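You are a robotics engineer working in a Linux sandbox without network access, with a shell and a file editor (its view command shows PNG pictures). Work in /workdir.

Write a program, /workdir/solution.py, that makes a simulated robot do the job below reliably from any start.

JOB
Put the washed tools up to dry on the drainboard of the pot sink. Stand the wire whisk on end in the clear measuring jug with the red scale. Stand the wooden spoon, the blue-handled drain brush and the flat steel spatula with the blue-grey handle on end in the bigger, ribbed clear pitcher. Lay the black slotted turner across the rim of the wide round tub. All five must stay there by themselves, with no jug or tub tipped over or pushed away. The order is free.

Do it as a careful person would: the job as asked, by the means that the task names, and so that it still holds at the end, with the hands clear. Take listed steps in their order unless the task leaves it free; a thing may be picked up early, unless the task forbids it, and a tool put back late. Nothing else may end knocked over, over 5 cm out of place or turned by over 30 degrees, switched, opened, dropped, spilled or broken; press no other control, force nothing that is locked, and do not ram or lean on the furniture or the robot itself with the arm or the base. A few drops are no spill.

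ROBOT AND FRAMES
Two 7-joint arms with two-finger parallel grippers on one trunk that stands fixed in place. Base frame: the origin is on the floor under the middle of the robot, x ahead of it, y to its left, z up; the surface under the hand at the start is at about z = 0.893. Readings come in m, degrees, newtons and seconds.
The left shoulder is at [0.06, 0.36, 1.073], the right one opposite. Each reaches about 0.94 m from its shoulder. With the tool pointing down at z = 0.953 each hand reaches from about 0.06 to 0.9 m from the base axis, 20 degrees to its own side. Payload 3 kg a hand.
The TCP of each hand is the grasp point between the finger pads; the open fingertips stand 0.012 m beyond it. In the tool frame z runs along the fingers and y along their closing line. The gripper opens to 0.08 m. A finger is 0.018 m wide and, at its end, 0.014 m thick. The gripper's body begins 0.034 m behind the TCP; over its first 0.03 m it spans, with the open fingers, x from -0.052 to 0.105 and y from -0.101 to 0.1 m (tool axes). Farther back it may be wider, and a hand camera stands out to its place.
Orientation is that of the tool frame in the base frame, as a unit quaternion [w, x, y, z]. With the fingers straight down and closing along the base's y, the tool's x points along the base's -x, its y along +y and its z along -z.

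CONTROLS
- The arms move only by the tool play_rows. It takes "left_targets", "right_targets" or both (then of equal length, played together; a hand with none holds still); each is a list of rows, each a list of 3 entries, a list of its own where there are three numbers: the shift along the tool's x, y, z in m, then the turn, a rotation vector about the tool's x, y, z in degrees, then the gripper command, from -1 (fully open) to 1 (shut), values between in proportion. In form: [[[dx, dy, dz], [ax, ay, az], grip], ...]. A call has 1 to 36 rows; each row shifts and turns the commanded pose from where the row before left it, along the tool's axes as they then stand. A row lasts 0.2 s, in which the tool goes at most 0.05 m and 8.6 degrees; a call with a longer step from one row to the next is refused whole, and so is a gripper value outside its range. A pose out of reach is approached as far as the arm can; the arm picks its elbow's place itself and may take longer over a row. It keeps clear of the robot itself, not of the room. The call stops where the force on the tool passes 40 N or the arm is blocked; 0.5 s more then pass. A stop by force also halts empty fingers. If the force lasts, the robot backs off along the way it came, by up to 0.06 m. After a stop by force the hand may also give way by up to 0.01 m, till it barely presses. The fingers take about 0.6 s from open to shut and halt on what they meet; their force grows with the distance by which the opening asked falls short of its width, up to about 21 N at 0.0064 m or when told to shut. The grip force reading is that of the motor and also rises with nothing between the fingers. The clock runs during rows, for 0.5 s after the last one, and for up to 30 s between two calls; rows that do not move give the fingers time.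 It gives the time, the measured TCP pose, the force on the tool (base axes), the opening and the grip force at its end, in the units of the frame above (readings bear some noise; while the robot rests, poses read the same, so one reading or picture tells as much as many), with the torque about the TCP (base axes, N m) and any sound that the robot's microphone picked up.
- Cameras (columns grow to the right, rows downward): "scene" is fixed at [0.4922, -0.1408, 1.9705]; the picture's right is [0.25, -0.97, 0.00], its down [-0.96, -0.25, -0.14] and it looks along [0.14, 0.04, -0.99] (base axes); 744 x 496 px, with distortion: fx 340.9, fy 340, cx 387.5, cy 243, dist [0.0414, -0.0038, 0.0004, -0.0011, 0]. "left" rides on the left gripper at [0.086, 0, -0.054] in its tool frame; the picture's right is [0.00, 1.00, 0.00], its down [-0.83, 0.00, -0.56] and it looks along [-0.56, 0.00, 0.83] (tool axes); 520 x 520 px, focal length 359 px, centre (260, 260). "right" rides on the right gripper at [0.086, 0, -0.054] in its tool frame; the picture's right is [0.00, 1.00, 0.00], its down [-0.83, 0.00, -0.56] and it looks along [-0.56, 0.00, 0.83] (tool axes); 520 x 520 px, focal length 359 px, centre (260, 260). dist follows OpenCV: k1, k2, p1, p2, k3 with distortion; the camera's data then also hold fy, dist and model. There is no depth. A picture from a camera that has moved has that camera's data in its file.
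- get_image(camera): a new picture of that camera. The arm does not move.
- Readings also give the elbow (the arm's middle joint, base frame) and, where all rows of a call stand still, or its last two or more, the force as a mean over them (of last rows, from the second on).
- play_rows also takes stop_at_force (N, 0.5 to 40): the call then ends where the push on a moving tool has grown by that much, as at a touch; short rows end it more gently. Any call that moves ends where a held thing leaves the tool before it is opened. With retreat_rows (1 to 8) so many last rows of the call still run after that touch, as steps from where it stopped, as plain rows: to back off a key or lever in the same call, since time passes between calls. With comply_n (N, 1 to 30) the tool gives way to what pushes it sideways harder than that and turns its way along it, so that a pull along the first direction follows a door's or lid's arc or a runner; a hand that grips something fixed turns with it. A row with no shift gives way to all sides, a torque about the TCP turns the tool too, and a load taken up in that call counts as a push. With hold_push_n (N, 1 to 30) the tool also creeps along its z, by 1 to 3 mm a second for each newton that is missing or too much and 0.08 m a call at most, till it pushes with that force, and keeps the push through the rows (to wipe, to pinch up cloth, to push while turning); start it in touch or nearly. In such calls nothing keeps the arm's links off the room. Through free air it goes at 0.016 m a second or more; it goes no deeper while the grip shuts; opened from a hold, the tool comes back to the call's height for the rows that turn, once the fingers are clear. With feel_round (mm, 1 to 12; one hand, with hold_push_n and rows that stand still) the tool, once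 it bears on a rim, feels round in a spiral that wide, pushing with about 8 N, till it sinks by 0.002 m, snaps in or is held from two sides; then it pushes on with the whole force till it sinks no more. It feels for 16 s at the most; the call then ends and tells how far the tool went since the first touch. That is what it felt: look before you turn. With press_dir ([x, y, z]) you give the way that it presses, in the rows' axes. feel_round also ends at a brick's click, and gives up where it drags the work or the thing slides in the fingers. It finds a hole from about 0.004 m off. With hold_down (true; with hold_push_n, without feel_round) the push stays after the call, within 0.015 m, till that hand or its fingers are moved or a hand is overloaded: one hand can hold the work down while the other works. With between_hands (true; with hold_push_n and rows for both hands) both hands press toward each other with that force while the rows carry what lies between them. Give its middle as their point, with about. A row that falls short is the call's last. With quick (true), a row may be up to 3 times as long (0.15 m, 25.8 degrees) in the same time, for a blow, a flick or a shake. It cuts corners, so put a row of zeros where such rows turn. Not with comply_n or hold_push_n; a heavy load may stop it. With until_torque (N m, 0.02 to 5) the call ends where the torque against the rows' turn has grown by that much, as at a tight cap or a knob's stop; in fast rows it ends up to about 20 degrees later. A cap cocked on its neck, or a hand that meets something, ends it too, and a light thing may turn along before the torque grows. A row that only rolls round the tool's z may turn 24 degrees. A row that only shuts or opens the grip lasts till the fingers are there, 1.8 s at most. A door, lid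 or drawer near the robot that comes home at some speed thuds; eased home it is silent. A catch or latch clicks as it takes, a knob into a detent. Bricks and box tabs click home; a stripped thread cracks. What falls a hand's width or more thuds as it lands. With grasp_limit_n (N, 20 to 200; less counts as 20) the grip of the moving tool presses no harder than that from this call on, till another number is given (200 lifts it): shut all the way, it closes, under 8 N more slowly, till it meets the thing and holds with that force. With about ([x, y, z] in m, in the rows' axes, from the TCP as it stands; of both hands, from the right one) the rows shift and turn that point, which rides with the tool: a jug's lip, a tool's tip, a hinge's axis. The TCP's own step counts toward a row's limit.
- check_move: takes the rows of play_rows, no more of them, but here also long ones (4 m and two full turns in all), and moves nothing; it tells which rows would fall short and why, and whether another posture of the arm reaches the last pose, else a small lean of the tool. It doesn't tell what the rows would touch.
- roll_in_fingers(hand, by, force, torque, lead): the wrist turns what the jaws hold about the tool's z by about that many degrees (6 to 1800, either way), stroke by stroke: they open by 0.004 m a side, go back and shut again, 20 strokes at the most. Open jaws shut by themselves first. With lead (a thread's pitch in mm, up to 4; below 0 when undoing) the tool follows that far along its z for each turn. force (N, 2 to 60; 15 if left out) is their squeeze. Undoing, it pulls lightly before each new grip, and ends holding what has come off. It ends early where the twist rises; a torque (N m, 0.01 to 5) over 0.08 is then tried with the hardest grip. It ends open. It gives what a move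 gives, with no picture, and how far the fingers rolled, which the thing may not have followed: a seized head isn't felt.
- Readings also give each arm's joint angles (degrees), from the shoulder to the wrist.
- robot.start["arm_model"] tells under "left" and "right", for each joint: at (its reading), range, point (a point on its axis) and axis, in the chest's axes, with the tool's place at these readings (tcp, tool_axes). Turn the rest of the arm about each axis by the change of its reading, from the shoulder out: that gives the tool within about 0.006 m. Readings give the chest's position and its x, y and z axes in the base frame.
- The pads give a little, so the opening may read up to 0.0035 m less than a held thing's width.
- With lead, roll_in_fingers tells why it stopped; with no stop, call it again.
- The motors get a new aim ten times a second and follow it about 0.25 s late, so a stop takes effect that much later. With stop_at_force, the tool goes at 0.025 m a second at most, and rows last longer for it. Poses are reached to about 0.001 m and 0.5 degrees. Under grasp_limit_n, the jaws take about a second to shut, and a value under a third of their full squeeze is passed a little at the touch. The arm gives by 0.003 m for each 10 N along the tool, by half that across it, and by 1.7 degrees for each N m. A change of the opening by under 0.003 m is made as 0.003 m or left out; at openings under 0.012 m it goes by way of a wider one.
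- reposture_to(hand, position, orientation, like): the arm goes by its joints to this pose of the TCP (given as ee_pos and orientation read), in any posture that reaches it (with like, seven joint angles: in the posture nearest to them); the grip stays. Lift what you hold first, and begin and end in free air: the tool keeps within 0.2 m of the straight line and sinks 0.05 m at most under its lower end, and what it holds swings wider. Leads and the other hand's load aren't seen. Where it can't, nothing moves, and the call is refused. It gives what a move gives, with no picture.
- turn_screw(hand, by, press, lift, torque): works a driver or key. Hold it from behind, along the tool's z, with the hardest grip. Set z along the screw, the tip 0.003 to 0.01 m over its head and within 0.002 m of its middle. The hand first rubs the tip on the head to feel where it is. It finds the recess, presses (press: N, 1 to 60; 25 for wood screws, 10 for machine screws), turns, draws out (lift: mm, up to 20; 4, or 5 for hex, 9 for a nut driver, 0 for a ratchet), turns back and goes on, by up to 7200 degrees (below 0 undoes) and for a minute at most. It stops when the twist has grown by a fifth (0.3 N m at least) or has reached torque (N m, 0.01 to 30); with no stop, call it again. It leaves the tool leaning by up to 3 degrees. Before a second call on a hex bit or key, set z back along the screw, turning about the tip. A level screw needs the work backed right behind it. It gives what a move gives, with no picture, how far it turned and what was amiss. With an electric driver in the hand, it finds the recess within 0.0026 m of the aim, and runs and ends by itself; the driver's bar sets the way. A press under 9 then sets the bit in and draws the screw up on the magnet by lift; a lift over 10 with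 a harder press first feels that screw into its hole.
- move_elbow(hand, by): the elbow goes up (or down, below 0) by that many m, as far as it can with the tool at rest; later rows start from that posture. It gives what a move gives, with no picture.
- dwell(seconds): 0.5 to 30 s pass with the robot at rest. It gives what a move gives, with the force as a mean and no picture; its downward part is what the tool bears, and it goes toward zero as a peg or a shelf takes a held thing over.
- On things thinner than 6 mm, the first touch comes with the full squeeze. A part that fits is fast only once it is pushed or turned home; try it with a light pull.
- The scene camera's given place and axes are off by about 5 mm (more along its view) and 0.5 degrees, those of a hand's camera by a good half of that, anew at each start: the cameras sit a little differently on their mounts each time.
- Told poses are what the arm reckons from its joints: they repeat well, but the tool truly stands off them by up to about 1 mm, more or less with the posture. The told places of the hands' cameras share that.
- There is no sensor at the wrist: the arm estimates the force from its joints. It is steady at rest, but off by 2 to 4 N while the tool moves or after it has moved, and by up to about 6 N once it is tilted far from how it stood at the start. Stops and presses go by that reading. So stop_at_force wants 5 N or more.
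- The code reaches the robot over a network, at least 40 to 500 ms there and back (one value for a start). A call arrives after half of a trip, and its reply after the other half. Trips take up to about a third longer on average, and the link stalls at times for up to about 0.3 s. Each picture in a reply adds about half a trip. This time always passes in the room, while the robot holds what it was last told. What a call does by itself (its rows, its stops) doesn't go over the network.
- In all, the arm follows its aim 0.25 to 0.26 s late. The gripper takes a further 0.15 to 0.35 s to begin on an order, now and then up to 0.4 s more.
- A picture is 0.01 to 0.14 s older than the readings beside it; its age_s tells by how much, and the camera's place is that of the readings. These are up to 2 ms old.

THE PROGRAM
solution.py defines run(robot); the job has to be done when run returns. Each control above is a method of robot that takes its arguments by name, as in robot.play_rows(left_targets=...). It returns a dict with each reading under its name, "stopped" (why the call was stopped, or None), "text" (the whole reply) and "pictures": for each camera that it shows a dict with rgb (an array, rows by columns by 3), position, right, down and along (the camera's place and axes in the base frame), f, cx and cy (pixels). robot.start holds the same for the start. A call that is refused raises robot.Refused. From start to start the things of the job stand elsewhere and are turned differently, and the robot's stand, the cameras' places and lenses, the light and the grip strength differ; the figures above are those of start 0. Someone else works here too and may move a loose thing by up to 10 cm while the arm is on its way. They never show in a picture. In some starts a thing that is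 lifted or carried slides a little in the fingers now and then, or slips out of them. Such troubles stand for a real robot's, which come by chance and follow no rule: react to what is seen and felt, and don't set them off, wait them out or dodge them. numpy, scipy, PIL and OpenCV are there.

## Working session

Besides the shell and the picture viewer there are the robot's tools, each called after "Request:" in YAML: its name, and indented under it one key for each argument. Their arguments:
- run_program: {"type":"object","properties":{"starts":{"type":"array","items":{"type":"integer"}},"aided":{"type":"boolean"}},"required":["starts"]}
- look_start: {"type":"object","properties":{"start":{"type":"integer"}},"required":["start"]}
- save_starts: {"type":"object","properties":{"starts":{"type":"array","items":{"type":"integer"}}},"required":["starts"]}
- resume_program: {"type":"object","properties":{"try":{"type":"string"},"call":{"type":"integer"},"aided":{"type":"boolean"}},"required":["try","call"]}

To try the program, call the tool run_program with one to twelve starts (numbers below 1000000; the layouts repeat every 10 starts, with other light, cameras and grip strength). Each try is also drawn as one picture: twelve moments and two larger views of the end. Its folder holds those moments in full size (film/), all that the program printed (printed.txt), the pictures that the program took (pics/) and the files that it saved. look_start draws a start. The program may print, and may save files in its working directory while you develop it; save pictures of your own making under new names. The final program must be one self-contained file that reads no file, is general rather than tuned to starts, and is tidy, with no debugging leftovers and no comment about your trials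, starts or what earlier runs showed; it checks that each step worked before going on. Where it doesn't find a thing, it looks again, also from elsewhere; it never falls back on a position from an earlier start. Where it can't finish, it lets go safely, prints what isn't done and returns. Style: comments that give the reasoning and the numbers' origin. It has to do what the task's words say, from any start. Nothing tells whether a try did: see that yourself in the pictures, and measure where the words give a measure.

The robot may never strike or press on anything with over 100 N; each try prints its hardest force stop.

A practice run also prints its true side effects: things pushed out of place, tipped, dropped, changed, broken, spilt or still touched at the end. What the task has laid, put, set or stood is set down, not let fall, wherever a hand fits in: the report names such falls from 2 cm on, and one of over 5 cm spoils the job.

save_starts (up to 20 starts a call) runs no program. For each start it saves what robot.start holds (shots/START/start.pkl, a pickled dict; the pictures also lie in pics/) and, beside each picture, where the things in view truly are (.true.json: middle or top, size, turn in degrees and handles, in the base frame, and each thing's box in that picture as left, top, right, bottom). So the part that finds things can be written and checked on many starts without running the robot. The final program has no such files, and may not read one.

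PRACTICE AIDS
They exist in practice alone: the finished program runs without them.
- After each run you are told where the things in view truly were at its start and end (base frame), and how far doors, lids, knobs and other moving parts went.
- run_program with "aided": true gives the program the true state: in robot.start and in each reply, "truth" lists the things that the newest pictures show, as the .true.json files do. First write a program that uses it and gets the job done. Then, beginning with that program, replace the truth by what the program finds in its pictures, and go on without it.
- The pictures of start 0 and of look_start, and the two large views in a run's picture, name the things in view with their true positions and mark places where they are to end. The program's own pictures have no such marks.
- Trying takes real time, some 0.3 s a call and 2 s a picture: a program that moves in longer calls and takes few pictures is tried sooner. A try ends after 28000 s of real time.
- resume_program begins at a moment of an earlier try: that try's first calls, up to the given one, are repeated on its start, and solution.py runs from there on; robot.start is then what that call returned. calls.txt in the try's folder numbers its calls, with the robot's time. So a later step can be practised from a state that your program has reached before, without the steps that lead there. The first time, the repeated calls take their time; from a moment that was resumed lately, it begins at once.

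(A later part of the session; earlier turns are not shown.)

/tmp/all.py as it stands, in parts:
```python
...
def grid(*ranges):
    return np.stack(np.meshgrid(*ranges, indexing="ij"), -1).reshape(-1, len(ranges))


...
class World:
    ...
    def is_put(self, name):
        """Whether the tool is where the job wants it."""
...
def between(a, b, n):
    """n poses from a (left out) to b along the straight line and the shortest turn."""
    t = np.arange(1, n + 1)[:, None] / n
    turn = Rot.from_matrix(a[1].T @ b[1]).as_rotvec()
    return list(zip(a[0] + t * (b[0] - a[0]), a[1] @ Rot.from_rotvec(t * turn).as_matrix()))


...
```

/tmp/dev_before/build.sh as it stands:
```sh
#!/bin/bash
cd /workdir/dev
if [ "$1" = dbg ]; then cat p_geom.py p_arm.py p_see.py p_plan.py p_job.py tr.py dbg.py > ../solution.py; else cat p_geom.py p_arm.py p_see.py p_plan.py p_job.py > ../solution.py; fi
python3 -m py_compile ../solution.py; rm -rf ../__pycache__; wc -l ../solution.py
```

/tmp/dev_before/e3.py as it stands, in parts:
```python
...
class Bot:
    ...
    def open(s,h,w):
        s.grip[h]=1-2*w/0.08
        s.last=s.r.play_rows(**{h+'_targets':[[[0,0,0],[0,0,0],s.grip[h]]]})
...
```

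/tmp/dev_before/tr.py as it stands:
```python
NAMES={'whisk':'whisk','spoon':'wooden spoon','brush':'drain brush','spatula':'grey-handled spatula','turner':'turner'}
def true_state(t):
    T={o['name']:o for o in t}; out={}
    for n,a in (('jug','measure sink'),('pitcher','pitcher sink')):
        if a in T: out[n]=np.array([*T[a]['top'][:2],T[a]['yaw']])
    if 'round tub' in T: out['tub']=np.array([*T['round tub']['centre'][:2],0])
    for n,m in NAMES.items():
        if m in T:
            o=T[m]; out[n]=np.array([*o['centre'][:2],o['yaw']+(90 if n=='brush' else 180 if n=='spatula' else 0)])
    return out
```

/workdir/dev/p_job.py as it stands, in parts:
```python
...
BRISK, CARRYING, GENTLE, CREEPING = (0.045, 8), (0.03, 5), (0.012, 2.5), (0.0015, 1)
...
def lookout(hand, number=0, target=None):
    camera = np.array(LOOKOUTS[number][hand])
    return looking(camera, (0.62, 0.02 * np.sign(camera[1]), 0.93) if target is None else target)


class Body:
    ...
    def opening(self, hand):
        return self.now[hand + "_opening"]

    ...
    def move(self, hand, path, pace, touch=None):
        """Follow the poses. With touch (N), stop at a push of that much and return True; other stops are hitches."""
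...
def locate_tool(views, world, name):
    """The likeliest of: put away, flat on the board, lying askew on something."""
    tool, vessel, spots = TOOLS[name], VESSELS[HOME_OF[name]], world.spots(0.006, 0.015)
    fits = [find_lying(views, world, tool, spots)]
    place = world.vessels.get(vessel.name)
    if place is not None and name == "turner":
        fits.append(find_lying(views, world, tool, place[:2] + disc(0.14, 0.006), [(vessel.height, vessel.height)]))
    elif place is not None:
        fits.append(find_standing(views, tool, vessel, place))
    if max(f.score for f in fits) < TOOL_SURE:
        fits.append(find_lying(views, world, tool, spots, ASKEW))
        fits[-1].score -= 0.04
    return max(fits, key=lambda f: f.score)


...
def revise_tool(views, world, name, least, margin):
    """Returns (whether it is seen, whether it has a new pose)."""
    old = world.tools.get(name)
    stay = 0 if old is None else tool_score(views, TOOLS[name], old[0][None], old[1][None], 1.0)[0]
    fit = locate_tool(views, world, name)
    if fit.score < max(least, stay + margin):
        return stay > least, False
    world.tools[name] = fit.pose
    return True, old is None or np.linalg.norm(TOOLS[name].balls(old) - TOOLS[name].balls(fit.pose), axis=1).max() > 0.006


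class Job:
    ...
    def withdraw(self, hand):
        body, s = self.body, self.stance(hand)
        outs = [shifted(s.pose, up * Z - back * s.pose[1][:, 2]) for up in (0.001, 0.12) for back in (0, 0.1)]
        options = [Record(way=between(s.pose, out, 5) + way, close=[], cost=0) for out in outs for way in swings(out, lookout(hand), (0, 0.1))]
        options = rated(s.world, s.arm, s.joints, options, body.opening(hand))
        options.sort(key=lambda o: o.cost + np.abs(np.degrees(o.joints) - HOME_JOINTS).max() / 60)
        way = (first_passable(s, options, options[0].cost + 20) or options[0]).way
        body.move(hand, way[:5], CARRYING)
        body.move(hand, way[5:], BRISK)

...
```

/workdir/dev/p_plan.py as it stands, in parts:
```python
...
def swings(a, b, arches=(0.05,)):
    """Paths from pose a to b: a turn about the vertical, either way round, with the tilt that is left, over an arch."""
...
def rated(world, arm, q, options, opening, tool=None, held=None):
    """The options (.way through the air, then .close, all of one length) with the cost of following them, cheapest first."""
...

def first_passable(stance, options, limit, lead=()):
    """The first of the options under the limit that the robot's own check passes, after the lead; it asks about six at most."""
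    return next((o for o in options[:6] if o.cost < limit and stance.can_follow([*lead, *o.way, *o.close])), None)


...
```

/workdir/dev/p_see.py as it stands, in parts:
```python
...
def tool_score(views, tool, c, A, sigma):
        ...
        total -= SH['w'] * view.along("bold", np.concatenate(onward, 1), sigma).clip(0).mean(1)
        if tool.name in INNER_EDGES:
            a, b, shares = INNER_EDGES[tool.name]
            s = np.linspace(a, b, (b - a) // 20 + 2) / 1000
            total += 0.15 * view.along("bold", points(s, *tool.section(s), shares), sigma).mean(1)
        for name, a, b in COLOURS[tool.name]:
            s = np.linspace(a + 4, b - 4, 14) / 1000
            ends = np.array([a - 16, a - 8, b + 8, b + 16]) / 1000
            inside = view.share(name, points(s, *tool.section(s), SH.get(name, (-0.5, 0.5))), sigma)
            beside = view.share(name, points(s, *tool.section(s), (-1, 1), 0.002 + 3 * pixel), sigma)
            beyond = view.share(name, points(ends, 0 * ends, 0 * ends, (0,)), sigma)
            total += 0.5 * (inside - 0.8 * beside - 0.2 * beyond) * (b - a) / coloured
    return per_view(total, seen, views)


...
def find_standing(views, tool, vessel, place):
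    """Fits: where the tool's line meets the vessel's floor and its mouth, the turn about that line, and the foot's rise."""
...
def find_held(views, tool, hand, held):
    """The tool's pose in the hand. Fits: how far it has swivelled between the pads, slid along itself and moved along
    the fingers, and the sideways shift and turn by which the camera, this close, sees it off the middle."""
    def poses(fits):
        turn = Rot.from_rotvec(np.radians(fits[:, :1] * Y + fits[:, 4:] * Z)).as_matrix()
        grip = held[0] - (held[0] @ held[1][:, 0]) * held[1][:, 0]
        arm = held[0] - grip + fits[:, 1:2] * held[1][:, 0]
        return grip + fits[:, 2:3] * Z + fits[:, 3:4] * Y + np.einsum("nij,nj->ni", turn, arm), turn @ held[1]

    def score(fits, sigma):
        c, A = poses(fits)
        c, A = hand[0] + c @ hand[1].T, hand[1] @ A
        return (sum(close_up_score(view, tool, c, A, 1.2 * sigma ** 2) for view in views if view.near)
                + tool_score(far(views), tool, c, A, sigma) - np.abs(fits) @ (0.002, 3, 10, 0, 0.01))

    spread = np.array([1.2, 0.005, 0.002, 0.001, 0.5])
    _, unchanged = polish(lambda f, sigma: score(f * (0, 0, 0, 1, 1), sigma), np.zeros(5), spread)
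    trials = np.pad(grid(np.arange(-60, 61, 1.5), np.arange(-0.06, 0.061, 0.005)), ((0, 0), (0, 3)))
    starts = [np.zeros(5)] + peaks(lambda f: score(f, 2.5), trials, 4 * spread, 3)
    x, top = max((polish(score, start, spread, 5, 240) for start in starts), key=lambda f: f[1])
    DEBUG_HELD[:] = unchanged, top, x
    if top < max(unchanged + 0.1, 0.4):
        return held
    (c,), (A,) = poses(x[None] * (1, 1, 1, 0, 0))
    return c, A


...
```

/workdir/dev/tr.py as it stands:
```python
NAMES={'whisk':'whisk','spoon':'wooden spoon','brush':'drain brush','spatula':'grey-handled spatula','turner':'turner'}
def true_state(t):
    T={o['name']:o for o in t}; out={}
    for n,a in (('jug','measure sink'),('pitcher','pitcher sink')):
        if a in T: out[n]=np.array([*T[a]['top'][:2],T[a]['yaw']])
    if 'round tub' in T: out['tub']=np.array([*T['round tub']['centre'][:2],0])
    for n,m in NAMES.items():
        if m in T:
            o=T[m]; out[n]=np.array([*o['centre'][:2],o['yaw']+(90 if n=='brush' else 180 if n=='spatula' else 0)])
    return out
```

```bash
cd /workdir/dev && python3 - <<'E'
def sub(f,a,b,n=1):
    s=open(f).read(); assert s.count(a)>=1,(f,a); open(f,'w').write(s.replace(a,b,n))
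v='p_see.py'
sub(v,"SH['g']","0.012"); sub(v,"SH['w']","0.7"); sub(v,"SH = {}\n",""); sub(v,"SH.get(name, (-0.5, 0.5))",'(-0.8, 0, 0.8) if name == "wire" else (-0.5, 0.5)')
sub(v,"np.array([1.2, 0.005, 0.002, 0.001, 0.5])","np.array([1.2, 0.005, 0.002, 0.0015, 0.5])")
sub(v,"np.pad(grid(np.arange(-60, 61, 1.5), np.arange(-0.06, 0.061, 0.005)), ((0, 0), (0, 3)))","grid(np.arange(-60, 61, 1.5), np.arange(-0.06, 0.061, 0.006), [0], (-0.002, 0, 0.002), [0])")
j='p_job.py'
sub(j,"ASKEW = ","VEILED = 0.15\nASKEW = ")
sub(j,"        fits.append(find_standing(views, tool, vessel, place))\n","        fits.append(find_standing(views, tool, vessel, place))\n        fits[-1].score += VEILED\n")
sub(j,"    fit = locate_tool(views, world, name)\n","    stay += VEILED * (world.is_put(name) and name != \"turner\")\n    fit = locate_tool(views, world, name)\n")
s=open(j).read()
a=s.index("        options = [Record(way=between(s.pose, out, 5)"); b=s.index("        body.move(hand, way[:5], CARRYING)")
s=s[:a]+'''        home = lookout(hand)
        options = [Record(way=between(s.pose, out, 5) + way, close=[], cost=cost) for out in outs
                   for end, cost in ((home, 0), ((home[0], out[1]), 1.5)) for way in swings(out, end, (0, 0.1))]
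        options = rated(s.world, s.arm, s.joints, options, body.opening(hand))
        way = (first_passable(s, options, options[0].cost + 20, asks=24) or options[0]).way
'''+s[b:]
open(j,'w').write(s)
sub('p_plan.py','limit, lead=()):','limit, lead=(), asks=6):'); sub('p_plan.py','options[:6] if','options[:asks] if'); sub('p_plan.py','; it asks about six at most','')
sub('dbg.py','old[1][None], 1.0)[0]\n    if not r[1]','old[1][None], 1.0)[0] + VEILED * (old[1][2, 0] < -0.7)\n    if not r[1]')
E
./build.sh dbg; cd ..; grep -E "plan|carry|held|put=True|##" runs/009_start43/log.txt | cut -c1-180 | head -36
```

```text
1371 ../solution.py
  plan turner left aside=False total 1.2 grasp 0.0 open 0.049 held [-62.   0.   3.] cost 0.9 head 67 tip 0 entry [116. -97.] foot [116. -97.] lean 90 to 140 z 1.0142 checks 4/0
## Taking the turner with the left hand.
## Something has been moved; planning anew.
  plan turner left aside=False total 1.1 grasp 0.0 open 0.049 held [-62.  -0.   3.] cost 0.9 head 72 tip 0 entry [ 56. 153.] foot [ 56. 153.] lean 90 to -110 z 1.0142 checks 6/0
  held 0.49/0.78 x [ 4.5 -0.9 -0.3 -1.8  0.8] CHANGED c [0.778 0.098 1.066] lean 85 to -110 err [-1. -2.  4.]
  carry cost 1.2 head 80 tip 0 entry [  9. 164.] foot [  9. 164.] lean 90 to -100 z 1.0139
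  held 0.58/0.83 x [ 0.2 -1.1 -0.4 -1.7  0.7] CHANGED c [0.759 0.102 1.07 ] lean 90 to -100 err [-2. -3.  3.]
  turner 0.61/0.65 True True put=True c [0.763 0.1   1.011] lean 90 to -102 err [ 2. -5.  2.]
  plan brush right aside=False total 2.9 grasp 0.0 open 0.059 held [-80.  -0.   0.] cost 2.4 head 48 tip 0 entry [-8. -8.] foot [26. -1.] lean 7 to 33 z 1.1380 checks 12/0
## Taking the brush with the right hand.
  held 0.81/1.12 x [ 0.5  0.6 -1.2 -1.7 -0.3] CHANGED c [ 0.727 -0.215  1.25 ] lean 1 to -130 err [-1.  1. -0.]
  carry cost 1.3 head 33 tip 0 entry [-8. -8.] foot [26.  7.] lean 6 to 18 z 1.1381
  held 1.02/1.07 x [-0.2  0.1  0.  -1.9 -0.1] same c [ 0.815 -0.119  1.251] lean 0 to -146 err [-1.  1.  1.]
  brush 0.40/0.55 True True put=True c [ 0.865 -0.096  1.057] lean 9 to 31 err [ 1. -1. -1.]
  plan spoon left aside=False total 7.0 grasp 0.7 open 0.042 held [-92.  -0.  11.] cost 5.5 head 3 tip 0 entry [-20.  -4.] foot [-10.  11.] lean 15 to 63 z 1.1400 checks 16/0
## Taking the spoon with the left hand.
  held 0.33/0.79 x [ 4.3 -1.2  2.  -1.2 -0.3] CHANGED c [ 0.682 -0.122  1.241] lean 4 to -174 err [ 2. -1.  1.]
  carry cost 5.0 head 3 tip 0 entry [-16.  -4.] foot [-10.  11.] lean 15 to 63 z 1.1394
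  held 0.68/0.81 x [ 0.1  1.3  1.2 -0.6 -0.3] CHANGED c [ 0.809 -0.116  1.239] lean 0 to 160 err [ 3. -1.  0.]
  spoon -0.02/0.43 True True put=True c [ 0.861 -0.074  1.042] lean 16 to 49 err [19. 11. 17.]
  plan spatula left aside=False total 2.1 grasp 0.0 open 0.055 held [-66.  -0.   7.] cost 1.8 head 3 tip 0 entry [-24.   0.] foot [-33. -19.] lean 27 to 63 z 1.1410 checks 22/0
## Taking the spatula with the left hand.
  held 0.70/1.10 x [ 0.1  6.   1.1 -0.9  0.1] CHANGED c [ 0.67  -0.118  1.262] lean 0 to 33 err [ 1. -2. -4.]
  carry cost 1.5 head 3 tip 0 entry [-24.   0.] foot [-33. -19.] lean 27 to 63 z 1.1463
  held 1.02/1.11 x [-0.   0.6  0.3 -1.3 -0.2] same c [ 0.799 -0.111  1.268] lean 0 to -119 err [ 2. -1.  2.]
  spoon 0.15/0.52 True True put=True c [ 0.859 -0.069  1.05 ] lean 17 to 69 err [15. 14. 22.]
  spatula 0.07/0.46 True True put=True c [ 0.842 -0.057  1.07 ] lean 12 to 89 err [ 5.  2. 13.]
  plan whisk left aside=False total 6.9 grasp 0.0 open 0.051 held [-70.   0.   0.] cost 6.0 head -66 tip 15 entry [0. 0.] foot [ 2. 16.] lean 24 to -96 z 1.1120 checks 26/0
## Taking the whisk with the left hand.
  held 0.18/0.29 x [ 3.1 -5.1  4.  -0.3  0.5] same c [ 0.636 -0.106  1.199] lean 15 to 114 err [-1.  6. -0.]
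  spatula 0.52/0.71 True True put=True c [ 0.836 -0.061  1.057] lean 30 to 55 err [-1. -2. -0.]
  carry cost 15.0 head -81 tip 0 entry [-8.  4.] foot [-6. 10.] lean 19 to -111 z 1.1112
  held 0.08/0.21 x [ 1.6 -3.4  8.  -2.  -0.6] same c [ 0.696 -0.248  1.202] lean 0 to -177 err [-0.  5.  1.]
  spatula 0.46/0.47 True True put=True c [ 0.842 -0.057  1.07 ] lean 13 to 86 err [ 5.  2. 13.]
  plan whisk None checks 28/0
  plan whisk None checks 28/0
```

Request:
run_program:
  starts: [44,45,46,47]
  aided: true

```text
start 44: the program ran to its end; ended at 376 s after 190 calls; force stops 0; side effects: none; picture: runs/010_start44/film.png
truly, at the start (base frame, m): whisk middle [0.48, -0.16, 0.92], turned 0.0 degrees; measure sink top [0.75, -0.15, 0.897], turned 0.0 degrees; wooden spoon middle [0.52, 0.28, 0.901], turned 0.0 degrees; pitcher sink top [0.87, -0.01, 0.897], turned -90.0 degrees; drain brush middle [0.517, 0.215, 0.908], turned -88.0 degrees; grey-handled spatula middle [0.567, 0.09, 0.898], turned 0.0 degrees; turner middle [0.544, -0.034, 0.903], turned -178.0 degrees; round tub middle [0.875, 0.2, 0.947], turned 1.0 degrees; measuring jug middle [0.776, -0.15, 0.961], turned 0.0 degrees
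truly, at the end (base frame, m): whisk middle [0.776, -0.169, 1.026], turned 145.0 degrees; measure sink top [0.749, -0.15, 0.897], turned 0.0 degrees; wooden spoon middle [0.913, -0.033, 1.043], turned 169.0 degrees; pitcher sink top [0.87, -0.01, 0.897], turned -90.0 degrees; drain brush middle [0.911, 0.005, 1.058], turned 97.0 degrees; grey-handled spatula middle [0.895, 0.033, 1.049], turned 61.0 degrees; turner middle [0.846, 0.199, 1.007], turned -50.0 degrees; round tub middle [0.875, 0.2, 0.947], turned 1.0 degrees
Taking the turner with the left hand.
Taking the brush with the left hand.
Taking the spoon with the right hand.
Taking the spatula with the left hand.
Taking the whisk with the right hand.
All five tools are put up to dry.

start 45: the program ran to its end; ended at 474 s after 221 calls; force stops 0; side effects: none; picture: runs/010_start45/film.png
truly, at the start (base frame, m): whisk middle [0.379, -0.159, 0.92], turned 180.0 degrees; measure sink top [0.65, -0.2, 0.897], turned 0.0 degrees; wooden spoon middle [0.42, 0.23, 0.901], turned 0.0 degrees; pitcher sink top [0.77, -0.06, 0.897], turned -90.0 degrees; drain brush middle [0.42, 0.14, 0.908], turned -90.0 degrees; grey-handled spatula middle [0.467, 0.04, 0.898], turned 0.0 degrees; turner middle [0.471, -0.048, 0.903], turned 179.0 degrees; round tub middle [0.73, 0.15, 0.947], turned -90.0 degrees; measuring jug middle [0.676, -0.2, 0.961], turned 0.0 degrees; pitcher middle [0.77, -0.092, 0.977], turned -90.0 degrees
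truly, at the end (base frame, m): whisk middle [0.68, -0.194, 1.027], turned -168.0 degrees; measure sink top [0.649, -0.2, 0.897], turned 0.0 degrees; wooden spoon middle [0.805, -0.067, 1.03], turned -158.0 degrees; pitcher sink top [0.767, -0.054, 0.897], turned -96.0 degrees; drain brush middle [0.791, -0.049, 1.057], turned 111.0 degrees; grey-handled spatula middle [0.801, -0.01, 1.064], turned -39.0 degrees; turner middle [0.725, 0.141, 1.008], turned 71.0 degrees; round tub middle [0.73, 0.15, 0.947], turned -90.0 degrees
Taking the turner with the left hand.
Something has been moved; planning anew.
Taking the brush with the left hand.
Taking the spoon with the right hand.
Something has been moved; planning anew.
Taking the spatula with the right hand.
Taking the whisk with the left hand.
Something has been moved; planning anew.
All five tools are put up to dry.

start 46: the program ran to its end; ended at 368 s after 198 calls; force stops 0; side effects: none; picture: runs/010_start46/film.png
truly, at the start (base frame, m): whisk middle [0.44, -0.187, 0.92], turned -180.0 degrees; measure sink top [0.7, -0.2, 0.897], turned 0.0 degrees; wooden spoon middle [0.484, 0.226, 0.901], turned -179.0 degrees; pitcher sink top [0.82, -0.06, 0.897], turned -90.0 degrees; drain brush middle [0.47, 0.14, 0.908], turned -90.0 degrees; grey-handled spatula middle [0.517, 0.04, 0.898], turned 0.0 degrees; turner middle [0.47, -0.07, 0.903], turned 0.0 degrees; round tub middle [0.78, 0.15, 0.947], turned -90.0 degrees; measuring jug middle [0.726, -0.2, 0.961], turned 0.0 degrees; pitcher middle [0.82, -0.092, 0.977], turned -90.0 degrees
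truly, at the end (base frame, m): whisk middle [0.727, -0.182, 1.026], turned -148.0 degrees; measure sink top [0.7, -0.2, 0.897], turned 0.0 degrees; wooden spoon middle [0.835, -0.021, 1.03], turned -152.0 degrees; drain brush middle [0.846, -0.041, 1.057], turned 94.0 degrees; grey-handled spatula middle [0.858, -0.095, 1.054], turned -34.0 degrees; turner middle [0.777, 0.155, 1.009], turned 70.0 degrees; round tub middle [0.78, 0.15, 0.947], turned -90.0 degrees
Taking the turner with the left hand.
Taking the brush with the left hand.
Taking the spoon with the right hand.
Taking the spatula with the left hand.
Something has been moved; planning anew.
Taking the whisk with the left hand.
All five tools are put up to dry.

start 47: the program ran to its end; ended at 383 s after 190 calls; force stops 0; side effects: none; picture: runs/010_start47/film.png
truly, at the start (base frame, m): whisk middle [0.43, -0.21, 0.92], turned 0.0 degrees; measure sink top [0.7, -0.2, 0.897], turned 0.0 degrees; wooden spoon middle [0.47, 0.23, 0.901], turned 0.0 degrees; pitcher sink top [0.82, -0.06, 0.897], turned -90.0 degrees; drain brush middle [0.47, 0.14, 0.908], turned -90.0 degrees; grey-handled spatula middle [0.517, 0.04, 0.898], turned 0.0 degrees; turner middle [0.44, -0.063, 0.903], turned -173.0 degrees; round tub middle [0.78, 0.15, 0.947], turned -90.0 degrees; measuring jug middle [0.726, -0.2, 0.961], turned 0.0 degrees; pitcher middle [0.82, -0.092, 0.977], turned -90.0 degrees
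truly, at the end (base frame, m): whisk middle [0.729, -0.212, 1.027], turned 162.0 degrees; measure sink top [0.7, -0.2, 0.897], turned -1.0 degrees; wooden spoon middle [0.866, -0.061, 1.037], turned -157.0 degrees; pitcher sink top [0.821, -0.059, 0.897], turned -91.0 degrees; drain brush middle [0.861, -0.041, 1.058], turned 97.0 degrees; grey-handled spatula middle [0.847, -0.017, 1.049], turned 60.0 degrees; turner middle [0.779, 0.15, 1.008], turned 70.0 degrees; round tub middle [0.78, 0.15, 0.947], turned -90.0 degrees
Taking the turner with the left hand.
Taking the brush with the left hand.
Taking the spoon with the right hand.
Taking the spatula with the left hand.
Taking the whisk with the right hand.
All five tools are put up to dry.
```

```bash
cd /workdir; ls; ls dev runs; wc -l dev/*.py; cat dev/build.sh
```

```text
dev
pics
runs
shots
solution.py
start0
dev:
build.sh
cam.py
dbg.py
e1.py
e2.py
e3.py
e4.py
kin0.py
lib0.py
mont.py
off.py
p_arm.py
p_geom.py
p_job.py
p_plan.py
p_see.py
show.py
tr.py

runs:
002_start3
003_start2
004_start0
004_start1
005_start20
005_start21
006_start22
006_start23
006_start24
006_start25
006_start26
006_start27
006_start28
006_start29
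007_start31
007_start33
008_start40
008_start41
009_start42
009_start43
010_start44
010_start45
010_start46
010_start47
   22 dev/cam.py
   69 dev/dbg.py
   24 dev/e1.py
   35 dev/e2.py
  100 dev/e3.py
   17 dev/e4.py
   53 dev/kin0.py
   62 dev/lib0.py
   13 dev/mont.py
   15 dev/off.py
   97 dev/p_arm.py
  190 dev/p_geom.py
  374 dev/p_job.py
  245 dev/p_plan.py
  386 dev/p_see.py
   30 dev/show.py
   10 dev/tr.py
 1742 total
#!/bin/bash
cd /workdir/dev
if [ "$1" = dbg ]; then cat p_geom.py p_arm.py p_see.py p_plan.py p_job.py tr.py dbg.py > ../solution.py; else cat p_geom.py p_arm.py p_see.py p_plan.py p_job.py > ../solution.py; fi
python3 -m py_compile ../solution.py; rm -rf ../__pycache__; wc -l ../solution.py
```

```bash
cd /workdir; cat dev/p_geom.py dev/p_arm.py
```

```text
import copy
import itertools
from types import SimpleNamespace as Record

import numpy as np
import cv2
from scipy.spatial.transform import Rotation as Rot

BOARD = 0.893
X, Y, Z = np.eye(3)
DOWN = np.diag([-1.0, 1.0, -1.0])


def unit(v):
    v = np.asarray(v, float)
    return v / np.maximum(np.linalg.norm(v, axis=-1, keepdims=True), 1e-12)


def rot(axis, degrees):
    return Rot.from_rotvec(unit(axis) * np.radians(degrees)).as_matrix()


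def bearing(degrees):
    a = np.radians(degrees)
    return np.stack([np.cos(a), np.sin(a), np.zeros_like(a)], -1)


def azimuth(v):
    return float(np.degrees(np.arctan2(v[1], v[0])))


def wrap(degrees):
    return (degrees + 180.0) % 360.0 - 180.0


def carry_over(a, b):
    """The smallest rotation that takes unit vector a to b."""
    return rot(np.cross(a, b), np.degrees(np.arccos(np.clip(a @ b, -1, 1))))


class Tool:
    def __init__(self, name, profile, bulge, rest, grip):
        self.name, self.bulge = name, bulge
        self.profile = np.array(profile, float) / 1000
        self.half = self.profile[-1, 0]
        self.rest = np.array(rest) / 1000
        self.grip = np.array(grip) / 1000
        self.s = np.linspace(-self.half, self.half, 31)
        w, t = self.section(self.s)
        a = np.linspace(0, 2 * np.pi, 8, endpoint=False)
        self.skin = np.stack([self.s[:, None] + 0 * a, w[:, None] * np.cos(a), t[:, None] * np.sin(a)], -1).reshape(-1, 3)
        self.outline = self.traced(0.018)

    def traced(self, step):
        """The profile from the middle of one end to that of the other, cut into pieces no longer than the step."""
        corners = np.vstack([(-self.half, 0, 0), self.profile, (self.half, 0, 0)])
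        return np.vstack([corners[0]] + [np.linspace(a, b, 1 + int(np.ceil(np.linalg.norm(b - a) / step)))[1:]
                                         for a, b in zip(corners, corners[1:])])

    def section(self, s):
        return [np.interp(s, self.profile[:, 0], self.profile[:, k]) for k in (1, 2)]

    def lying(self, xy, yaw, rise):
        """Poses for rows of places, yaws and heights of the two ends over the board."""
        slope = np.clip(self.rest[1] + (rise[:, 1] - rise[:, 0]) / (2 * self.half), -0.9, 0.9)
        A = Rot.from_euler("ZY", np.column_stack([np.radians(yaw), -np.arcsin(slope)])).as_matrix()
        return at_height(xy, BOARD + self.rest[0] + rise.mean(1)), A

    def balls(self, pose):
        s = np.linspace(-self.half, self.half, 61)[1:-1]
        return np.column_stack([pose[0] + s[:, None] * pose[1][:, 0], np.minimum(self.section(s)[0], self.half - abs(s) + 0.01)])


TOOLS = {t.name: t for t in (
    Tool("whisk", [(-144, 2, 5), (-131, 2, 5), (-130, 6, 6), (-126, 10.2, 10.2), (-19, 10.2, 10.2), (-18, 6, 6), (20, 11, 11), (60, 22, 22),
                   (95, 27, 27), (120, 24, 24), (137, 14, 14), (144, 3, 3)], 0.15, (20, 72), (-70, -85, -100, -55, -35)),
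    Tool("spoon", [(-150, 3, 3), (-146, 5.7, 5.7), (-140, 6.3, 6.3), (-80, 6.2, 6.2), (-10, 5.6, 5.6), (64, 5.1, 5), (75, 15, 5),
                   (90, 22, 6), (107, 24, 6), (125, 22, 6), (140, 15, 5), (150, 4, 3)], 0.4, (7, 15), (-92, -105, -120, -30, 20)),
    Tool("brush", [(-160, 14.5, 14.5), (74, 14.5, 14.5), (75, 6, 6), (109, 6, 6), (110, 14.5, 14.5), (160, 14.5, 14.5)],
         0.3, (15, 0), (-80, -95, -115, -35, 15)),
    Tool("spatula", [(-177, 12.6, 6), (-38, 12.6, 6), (-37, 5.8, 2), (108, 5.8, 2), (109, 23.5, 2), (177, 23.5, 2)],
         0.85, (5, -16), (-66, -85, -110, -50, 0)),
    Tool("turner", [(-164, 4, 4), (-158, 11.6, 7), (-130, 12.3, 8), (-112, 11.9, 8), (-70, 9.6, 7), (-47, 8.7, 7), (-46, 4.5, 4),
                    (64, 4.4, 4), (65, 18, 2), (92, 35, 2), (155, 38, 2), (163, 30, 2)], 0.4, (10, 0), (-62, -80, -100, -20, 20)))}


class Vessel:
    def __init__(self, name, base, rim, height, floor, handle):
        self.name, self.base, self.rim, self.height, self.floor, self.handle = name, base, rim, height, floor, handle

    def gap(self, place, pts):
        r = np.hypot(pts[..., 0] - place[0], pts[..., 1] - place[1]) - self.base
        z = pts[..., 2] - BOARD
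        dr = self.rim - self.base
        t = np.clip((r * dr + z * self.height) / (dr ** 2 + self.height ** 2), 0, 1)
        wall = np.hypot(r - t * dr, z - t * self.height) - 0.002
        if not self.handle:
            return wall
        a = at_height(place[:2], BOARD) + bearing(place[2]) * (self.handle - 0.028)
        return np.minimum(wall, segment_gap(pts, a + 0.05 * Z, a + (self.height - 0.03) * Z) - 0.028)

    def room(self, place, pts):
        """How far inside the wall the points are."""
        radius = np.interp(pts[..., 2] - BOARD, [0, self.height], [self.base, self.rim]) - 0.002
        return radius - np.hypot(pts[..., 0] - place[0], pts[..., 1] - place[1])


VESSELS = {v.name: v for v in (
    Vessel("jug", 0.040, 0.054, 0.135, 0.004, 0.107),
    Vessel("pitcher", 0.052, 0.062, 0.167, 0.004, 0.128),
    Vessel("tub", 0.098, 0.115, 0.108, 0.007, 0))}
HOME_OF = {"whisk": "jug", "spoon": "pitcher", "brush": "pitcher", "spatula": "pitcher", "turner": "tub"}
RAIL_HEIGHT, RAIL_RADIUS = 0.927, 0.015
DEPTH, WIDTH = 0.692, 0.612


def segment_gap(pts, a, b):
    d = b - a
    t = np.clip((pts - a) @ d / (d @ d), 0, 1)
    return np.linalg.norm(pts - a - t[..., None] * d, axis=-1)


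def grid(*ranges):
    return np.stack(np.meshgrid(*ranges, indexing="ij"), -1).reshape(-1, len(ranges))


def disc(radius, step):
    spots = grid(*[step * np.arange(-(radius // step), radius // step + 1)] * 2)
    return spots[np.hypot(*spots.T) <= radius]


def at_height(xy, z):
    return np.concatenate([xy, np.broadcast_to(z, np.shape(xy)[:-1])[..., None]], -1)


class World:
    def __init__(self):
        self.corner = None      # where the middles of the front and left rails meet
        self.vessels = {}       # name: (x, y, handle's azimuth)
        self.tools = {}         # name: (middle, axes)
        self.robot = []         # capsules (end, end, radius) of the parts of the robot that stand still

    def without(self, *names):
        rest = copy.copy(self)
        rest.vessels = {n: v for n, v in self.vessels.items() if n not in names}
        rest.tools = {n: t for n, t in self.tools.items() if n not in names}
        return rest

    def is_put(self, name):
        """Whether the tool is where the job wants it."""
        if name not in self.tools or HOME_OF[name] not in self.vessels:
            return False
        (c, A), half, vessel = self.tools[name], TOOLS[name].half, VESSELS[HOME_OF[name]]
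        place = self.vessels[vessel.name]
        if name == "turner":
            along, across = (c[:2] - place[:2]) @ A[:2, :2]
            chord = np.sqrt(max(vessel.rim ** 2 - across ** 2, 0))
            return abs(across) < 0.07 and abs(along) + chord + 0.008 < half and abs(A[2, 0]) < 0.1 and c[2] > BOARD + vessel.height - 0.01
        foot = c + half * A[:, 0]
        return A[2, 0] < -0.7 and vessel.room(place, foot) > -0.01 and foot[2] < BOARD + vessel.height / 2

    @property
    def put(self):
        return set(filter(self.is_put, self.tools))

    def spots(self, step, margin):
        x, y = self.corner
        return grid(np.arange(x + margin, x + DEPTH - margin, step), np.arange(y - WIDTH + margin - 0.02, y - margin, step))

    def furniture_gap(self, pts):
        corner = at_height(self.corner, RAIL_HEIGHT)
        raised = np.maximum(pts, (-9, -9, RAIL_HEIGHT))
        rails = np.minimum(segment_gap(raised, corner, corner - 2 * Y), segment_gap(raised, corner, corner + DEPTH * X))
        back = corner[0] + DEPTH - pts[..., 0] + np.clip(pts[..., 2] - 1.07, 0, 0.05)
        return np.minimum(rails - RAIL_RADIUS, back)

    def tool_gap(self, name, pts):
        tool, (c, A) = TOOLS[name], self.tools[name]
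        local = (pts - c) @ A
        s = np.clip(local[..., 0], -tool.half, tool.half)
        w, t = tool.section(s)
        side = np.hypot(np.maximum(np.abs(local[..., 1]) - (w - t).clip(0), 0), local[..., 2]) - t
        return np.hypot(np.maximum(side, 0), local[..., 0] - s) + np.minimum(side, 0)

    def gap(self, pts):
        """The distance from each point to the nearest thing, the board's top left aside."""
        gaps = [self.furniture_gap(pts)] + [self.tool_gap(name, pts) for name in self.tools]
        gaps += [VESSELS[name].gap(place, pts) for name, place in self.vessels.items()]
        gaps += [segment_gap(pts, a, b) - radius for a, b, radius in self.robot]
        return np.min(gaps, 0)


SHOULDERS = {"left": np.array([0.06, 0.36, 1.073]), "right": np.array([0.06, -0.36, 1.073])}
CAMERA = np.array([0.086, 0, -0.054])
CAMERA_TILT = 34.2


def looking(camera, target):
    ray = unit(np.subtract(target, camera))
    R = rot(Z, azimuth(ray)) @ rot(Y, CAMERA_TILT - np.degrees(np.arccos(-ray[2]))) @ DOWN
    return camera - R @ CAMERA, R


def _hand_balls():
    balls = [(x, y, z, 0.017) for x in (-0.010, 0.010) for y in np.linspace(-0.085, 0.085, 8) for z in (-0.051,)]
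    balls += [(0, y, -0.078, 0.031) for y in np.linspace(-0.072, 0.072, 5)]
    balls += [(-0.040, 0, z, 0.020) for z in (-0.056, -0.076)]
    balls += [(0.093, 0, -0.070, 0.022), (0.060, 0, -0.088, 0.016)]
    balls += [(0, 0, z, 0.050) for z in (-0.135, -0.18, -0.22, -0.255)]
    balls += [(-0.055, y, -0.14, 0.030) for y in (-0.055, 0.055)]
    return np.array(balls)


HAND = _hand_balls()


def finger_balls(opening):
    return np.array([(0, side * (opening / 2 + y), z, r) for side in (-1, 1)
                     for y, z, r in ((0.007, 0.003, 0.009), (0.009, -0.010, 0.010), (0.016, -0.025, 0.012))])


def in_world(poses, pts):
    p, R = poses
    return p[..., None, :] + np.einsum("...ij,kj->...ki", R, pts)


def between(a, b, n):
    """n poses from a (left out) to b along the straight line and the shortest turn."""
    t = np.arange(1, n + 1)[:, None] / n
    turn = Rot.from_matrix(a[1].T @ b[1]).as_rotvec()
    return list(zip(a[0] + t * (b[0] - a[0]), a[1] @ Rot.from_rotvec(t * turn).as_matrix()))


def apart(a, b):
    return np.linalg.norm(b[0] - a[0]), np.degrees(Rot.from_matrix(a[1].T @ b[1]).magnitude())


class Arm:
    def __init__(self, start, side):
        m = start["arm_model"][side]
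        chest, axes = np.array(start["chest position"]), np.array(start["chest axes"])
        self.side = side
        self.q0 = np.radians(m["at"])
        self.low, self.high = np.radians(m["range"]).T
        self.low[3] = np.radians(29)
        self.points = np.array(m["point"]) @ axes + chest
        self.axes = unit(m["axis"]) @ axes
        self.tcp = np.array(m["tcp"]) @ axes + chest
        self.R0 = Rot.from_matrix((np.array(m["tool_axes"]) @ axes).T).as_matrix()
        self.K = np.array([np.cross(np.eye(3), a) for a in self.axes])

    def forward(self, q):
        d = (q - self.q0)[:, :, None, None]
        turns = np.eye(3) + np.sin(d) * self.K + (1 - np.cos(d)) * (self.K @ self.K)
        R, t = np.broadcast_to(np.eye(3), (len(q), 3, 3)), 0
        points, axes = [], []
        for i in range(7):
            points.append(R @ self.points[i] + t)
            axes.append(R @ self.axes[i])
            R = R @ turns[:, i]
            t = points[-1] - R @ self.points[i]
        return R @ self.tcp + t, R @ self.R0, np.stack(points, 1), np.stack(axes, 1)

    def follow(self, q, p, R):
        """Joint paths for a batch of tool paths p (paths, steps, 3), R (paths, steps, 3, 3)."""
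        q = np.tile(q, (len(p), 1)) if q.ndim == 1 else q
        out, joints, axes = [], [], []
        miss = np.zeros(len(p))
        for k in range(p.shape[1]):
            for _ in range(3):
                tcp, turn, points, ax = self.forward(q)
                e = np.concatenate([p[:, k] - tcp, 0.3 * Rot.from_matrix(R[:, k] @ turn.transpose(0, 2, 1)).as_rotvec()], 1)
                Jt = np.concatenate([np.cross(ax, tcp[:, None] - points), 0.3 * ax], 2)
                dq = (Jt @ np.linalg.solve(Jt.transpose(0, 2, 1) @ Jt + 1e-4 * np.eye(6), e[..., None]))[..., 0]
                q = q + dq * np.minimum(1, 0.3 / np.abs(dq).max(1, keepdims=True).clip(1e-9))
            miss = np.maximum(miss, np.linalg.norm(e, axis=1))
            out.append(q), joints.append(points), axes.append(ax)
        q = np.stack(out, 1)
        room = np.degrees(np.minimum(q - self.low, self.high - q).min((1, 2)))
        return q, np.where(miss < 0.004, room, -90.0), self.link_balls(np.stack(joints, 2), np.stack(axes, 2))

    LINK_RADII = np.array([0.055, 0.06, 0.06, 0.06, 0.06, 0.065, 0.075])

    def link_balls(self, points, axes):
        elbow, wrist, across = points[:, 3], points[:, 5], axes[:, 5] * (1 if self.side == "right" else -1)
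        return np.stack([wrist - 0.02 * across, wrist + 0.065 * across, 0.75 * wrist + 0.25 * elbow + 0.05 * across,
                         0.6 * wrist + 0.4 * elbow, 0.4 * wrist + 0.6 * elbow, 0.2 * wrist + 0.8 * elbow, elbow], -2)
```

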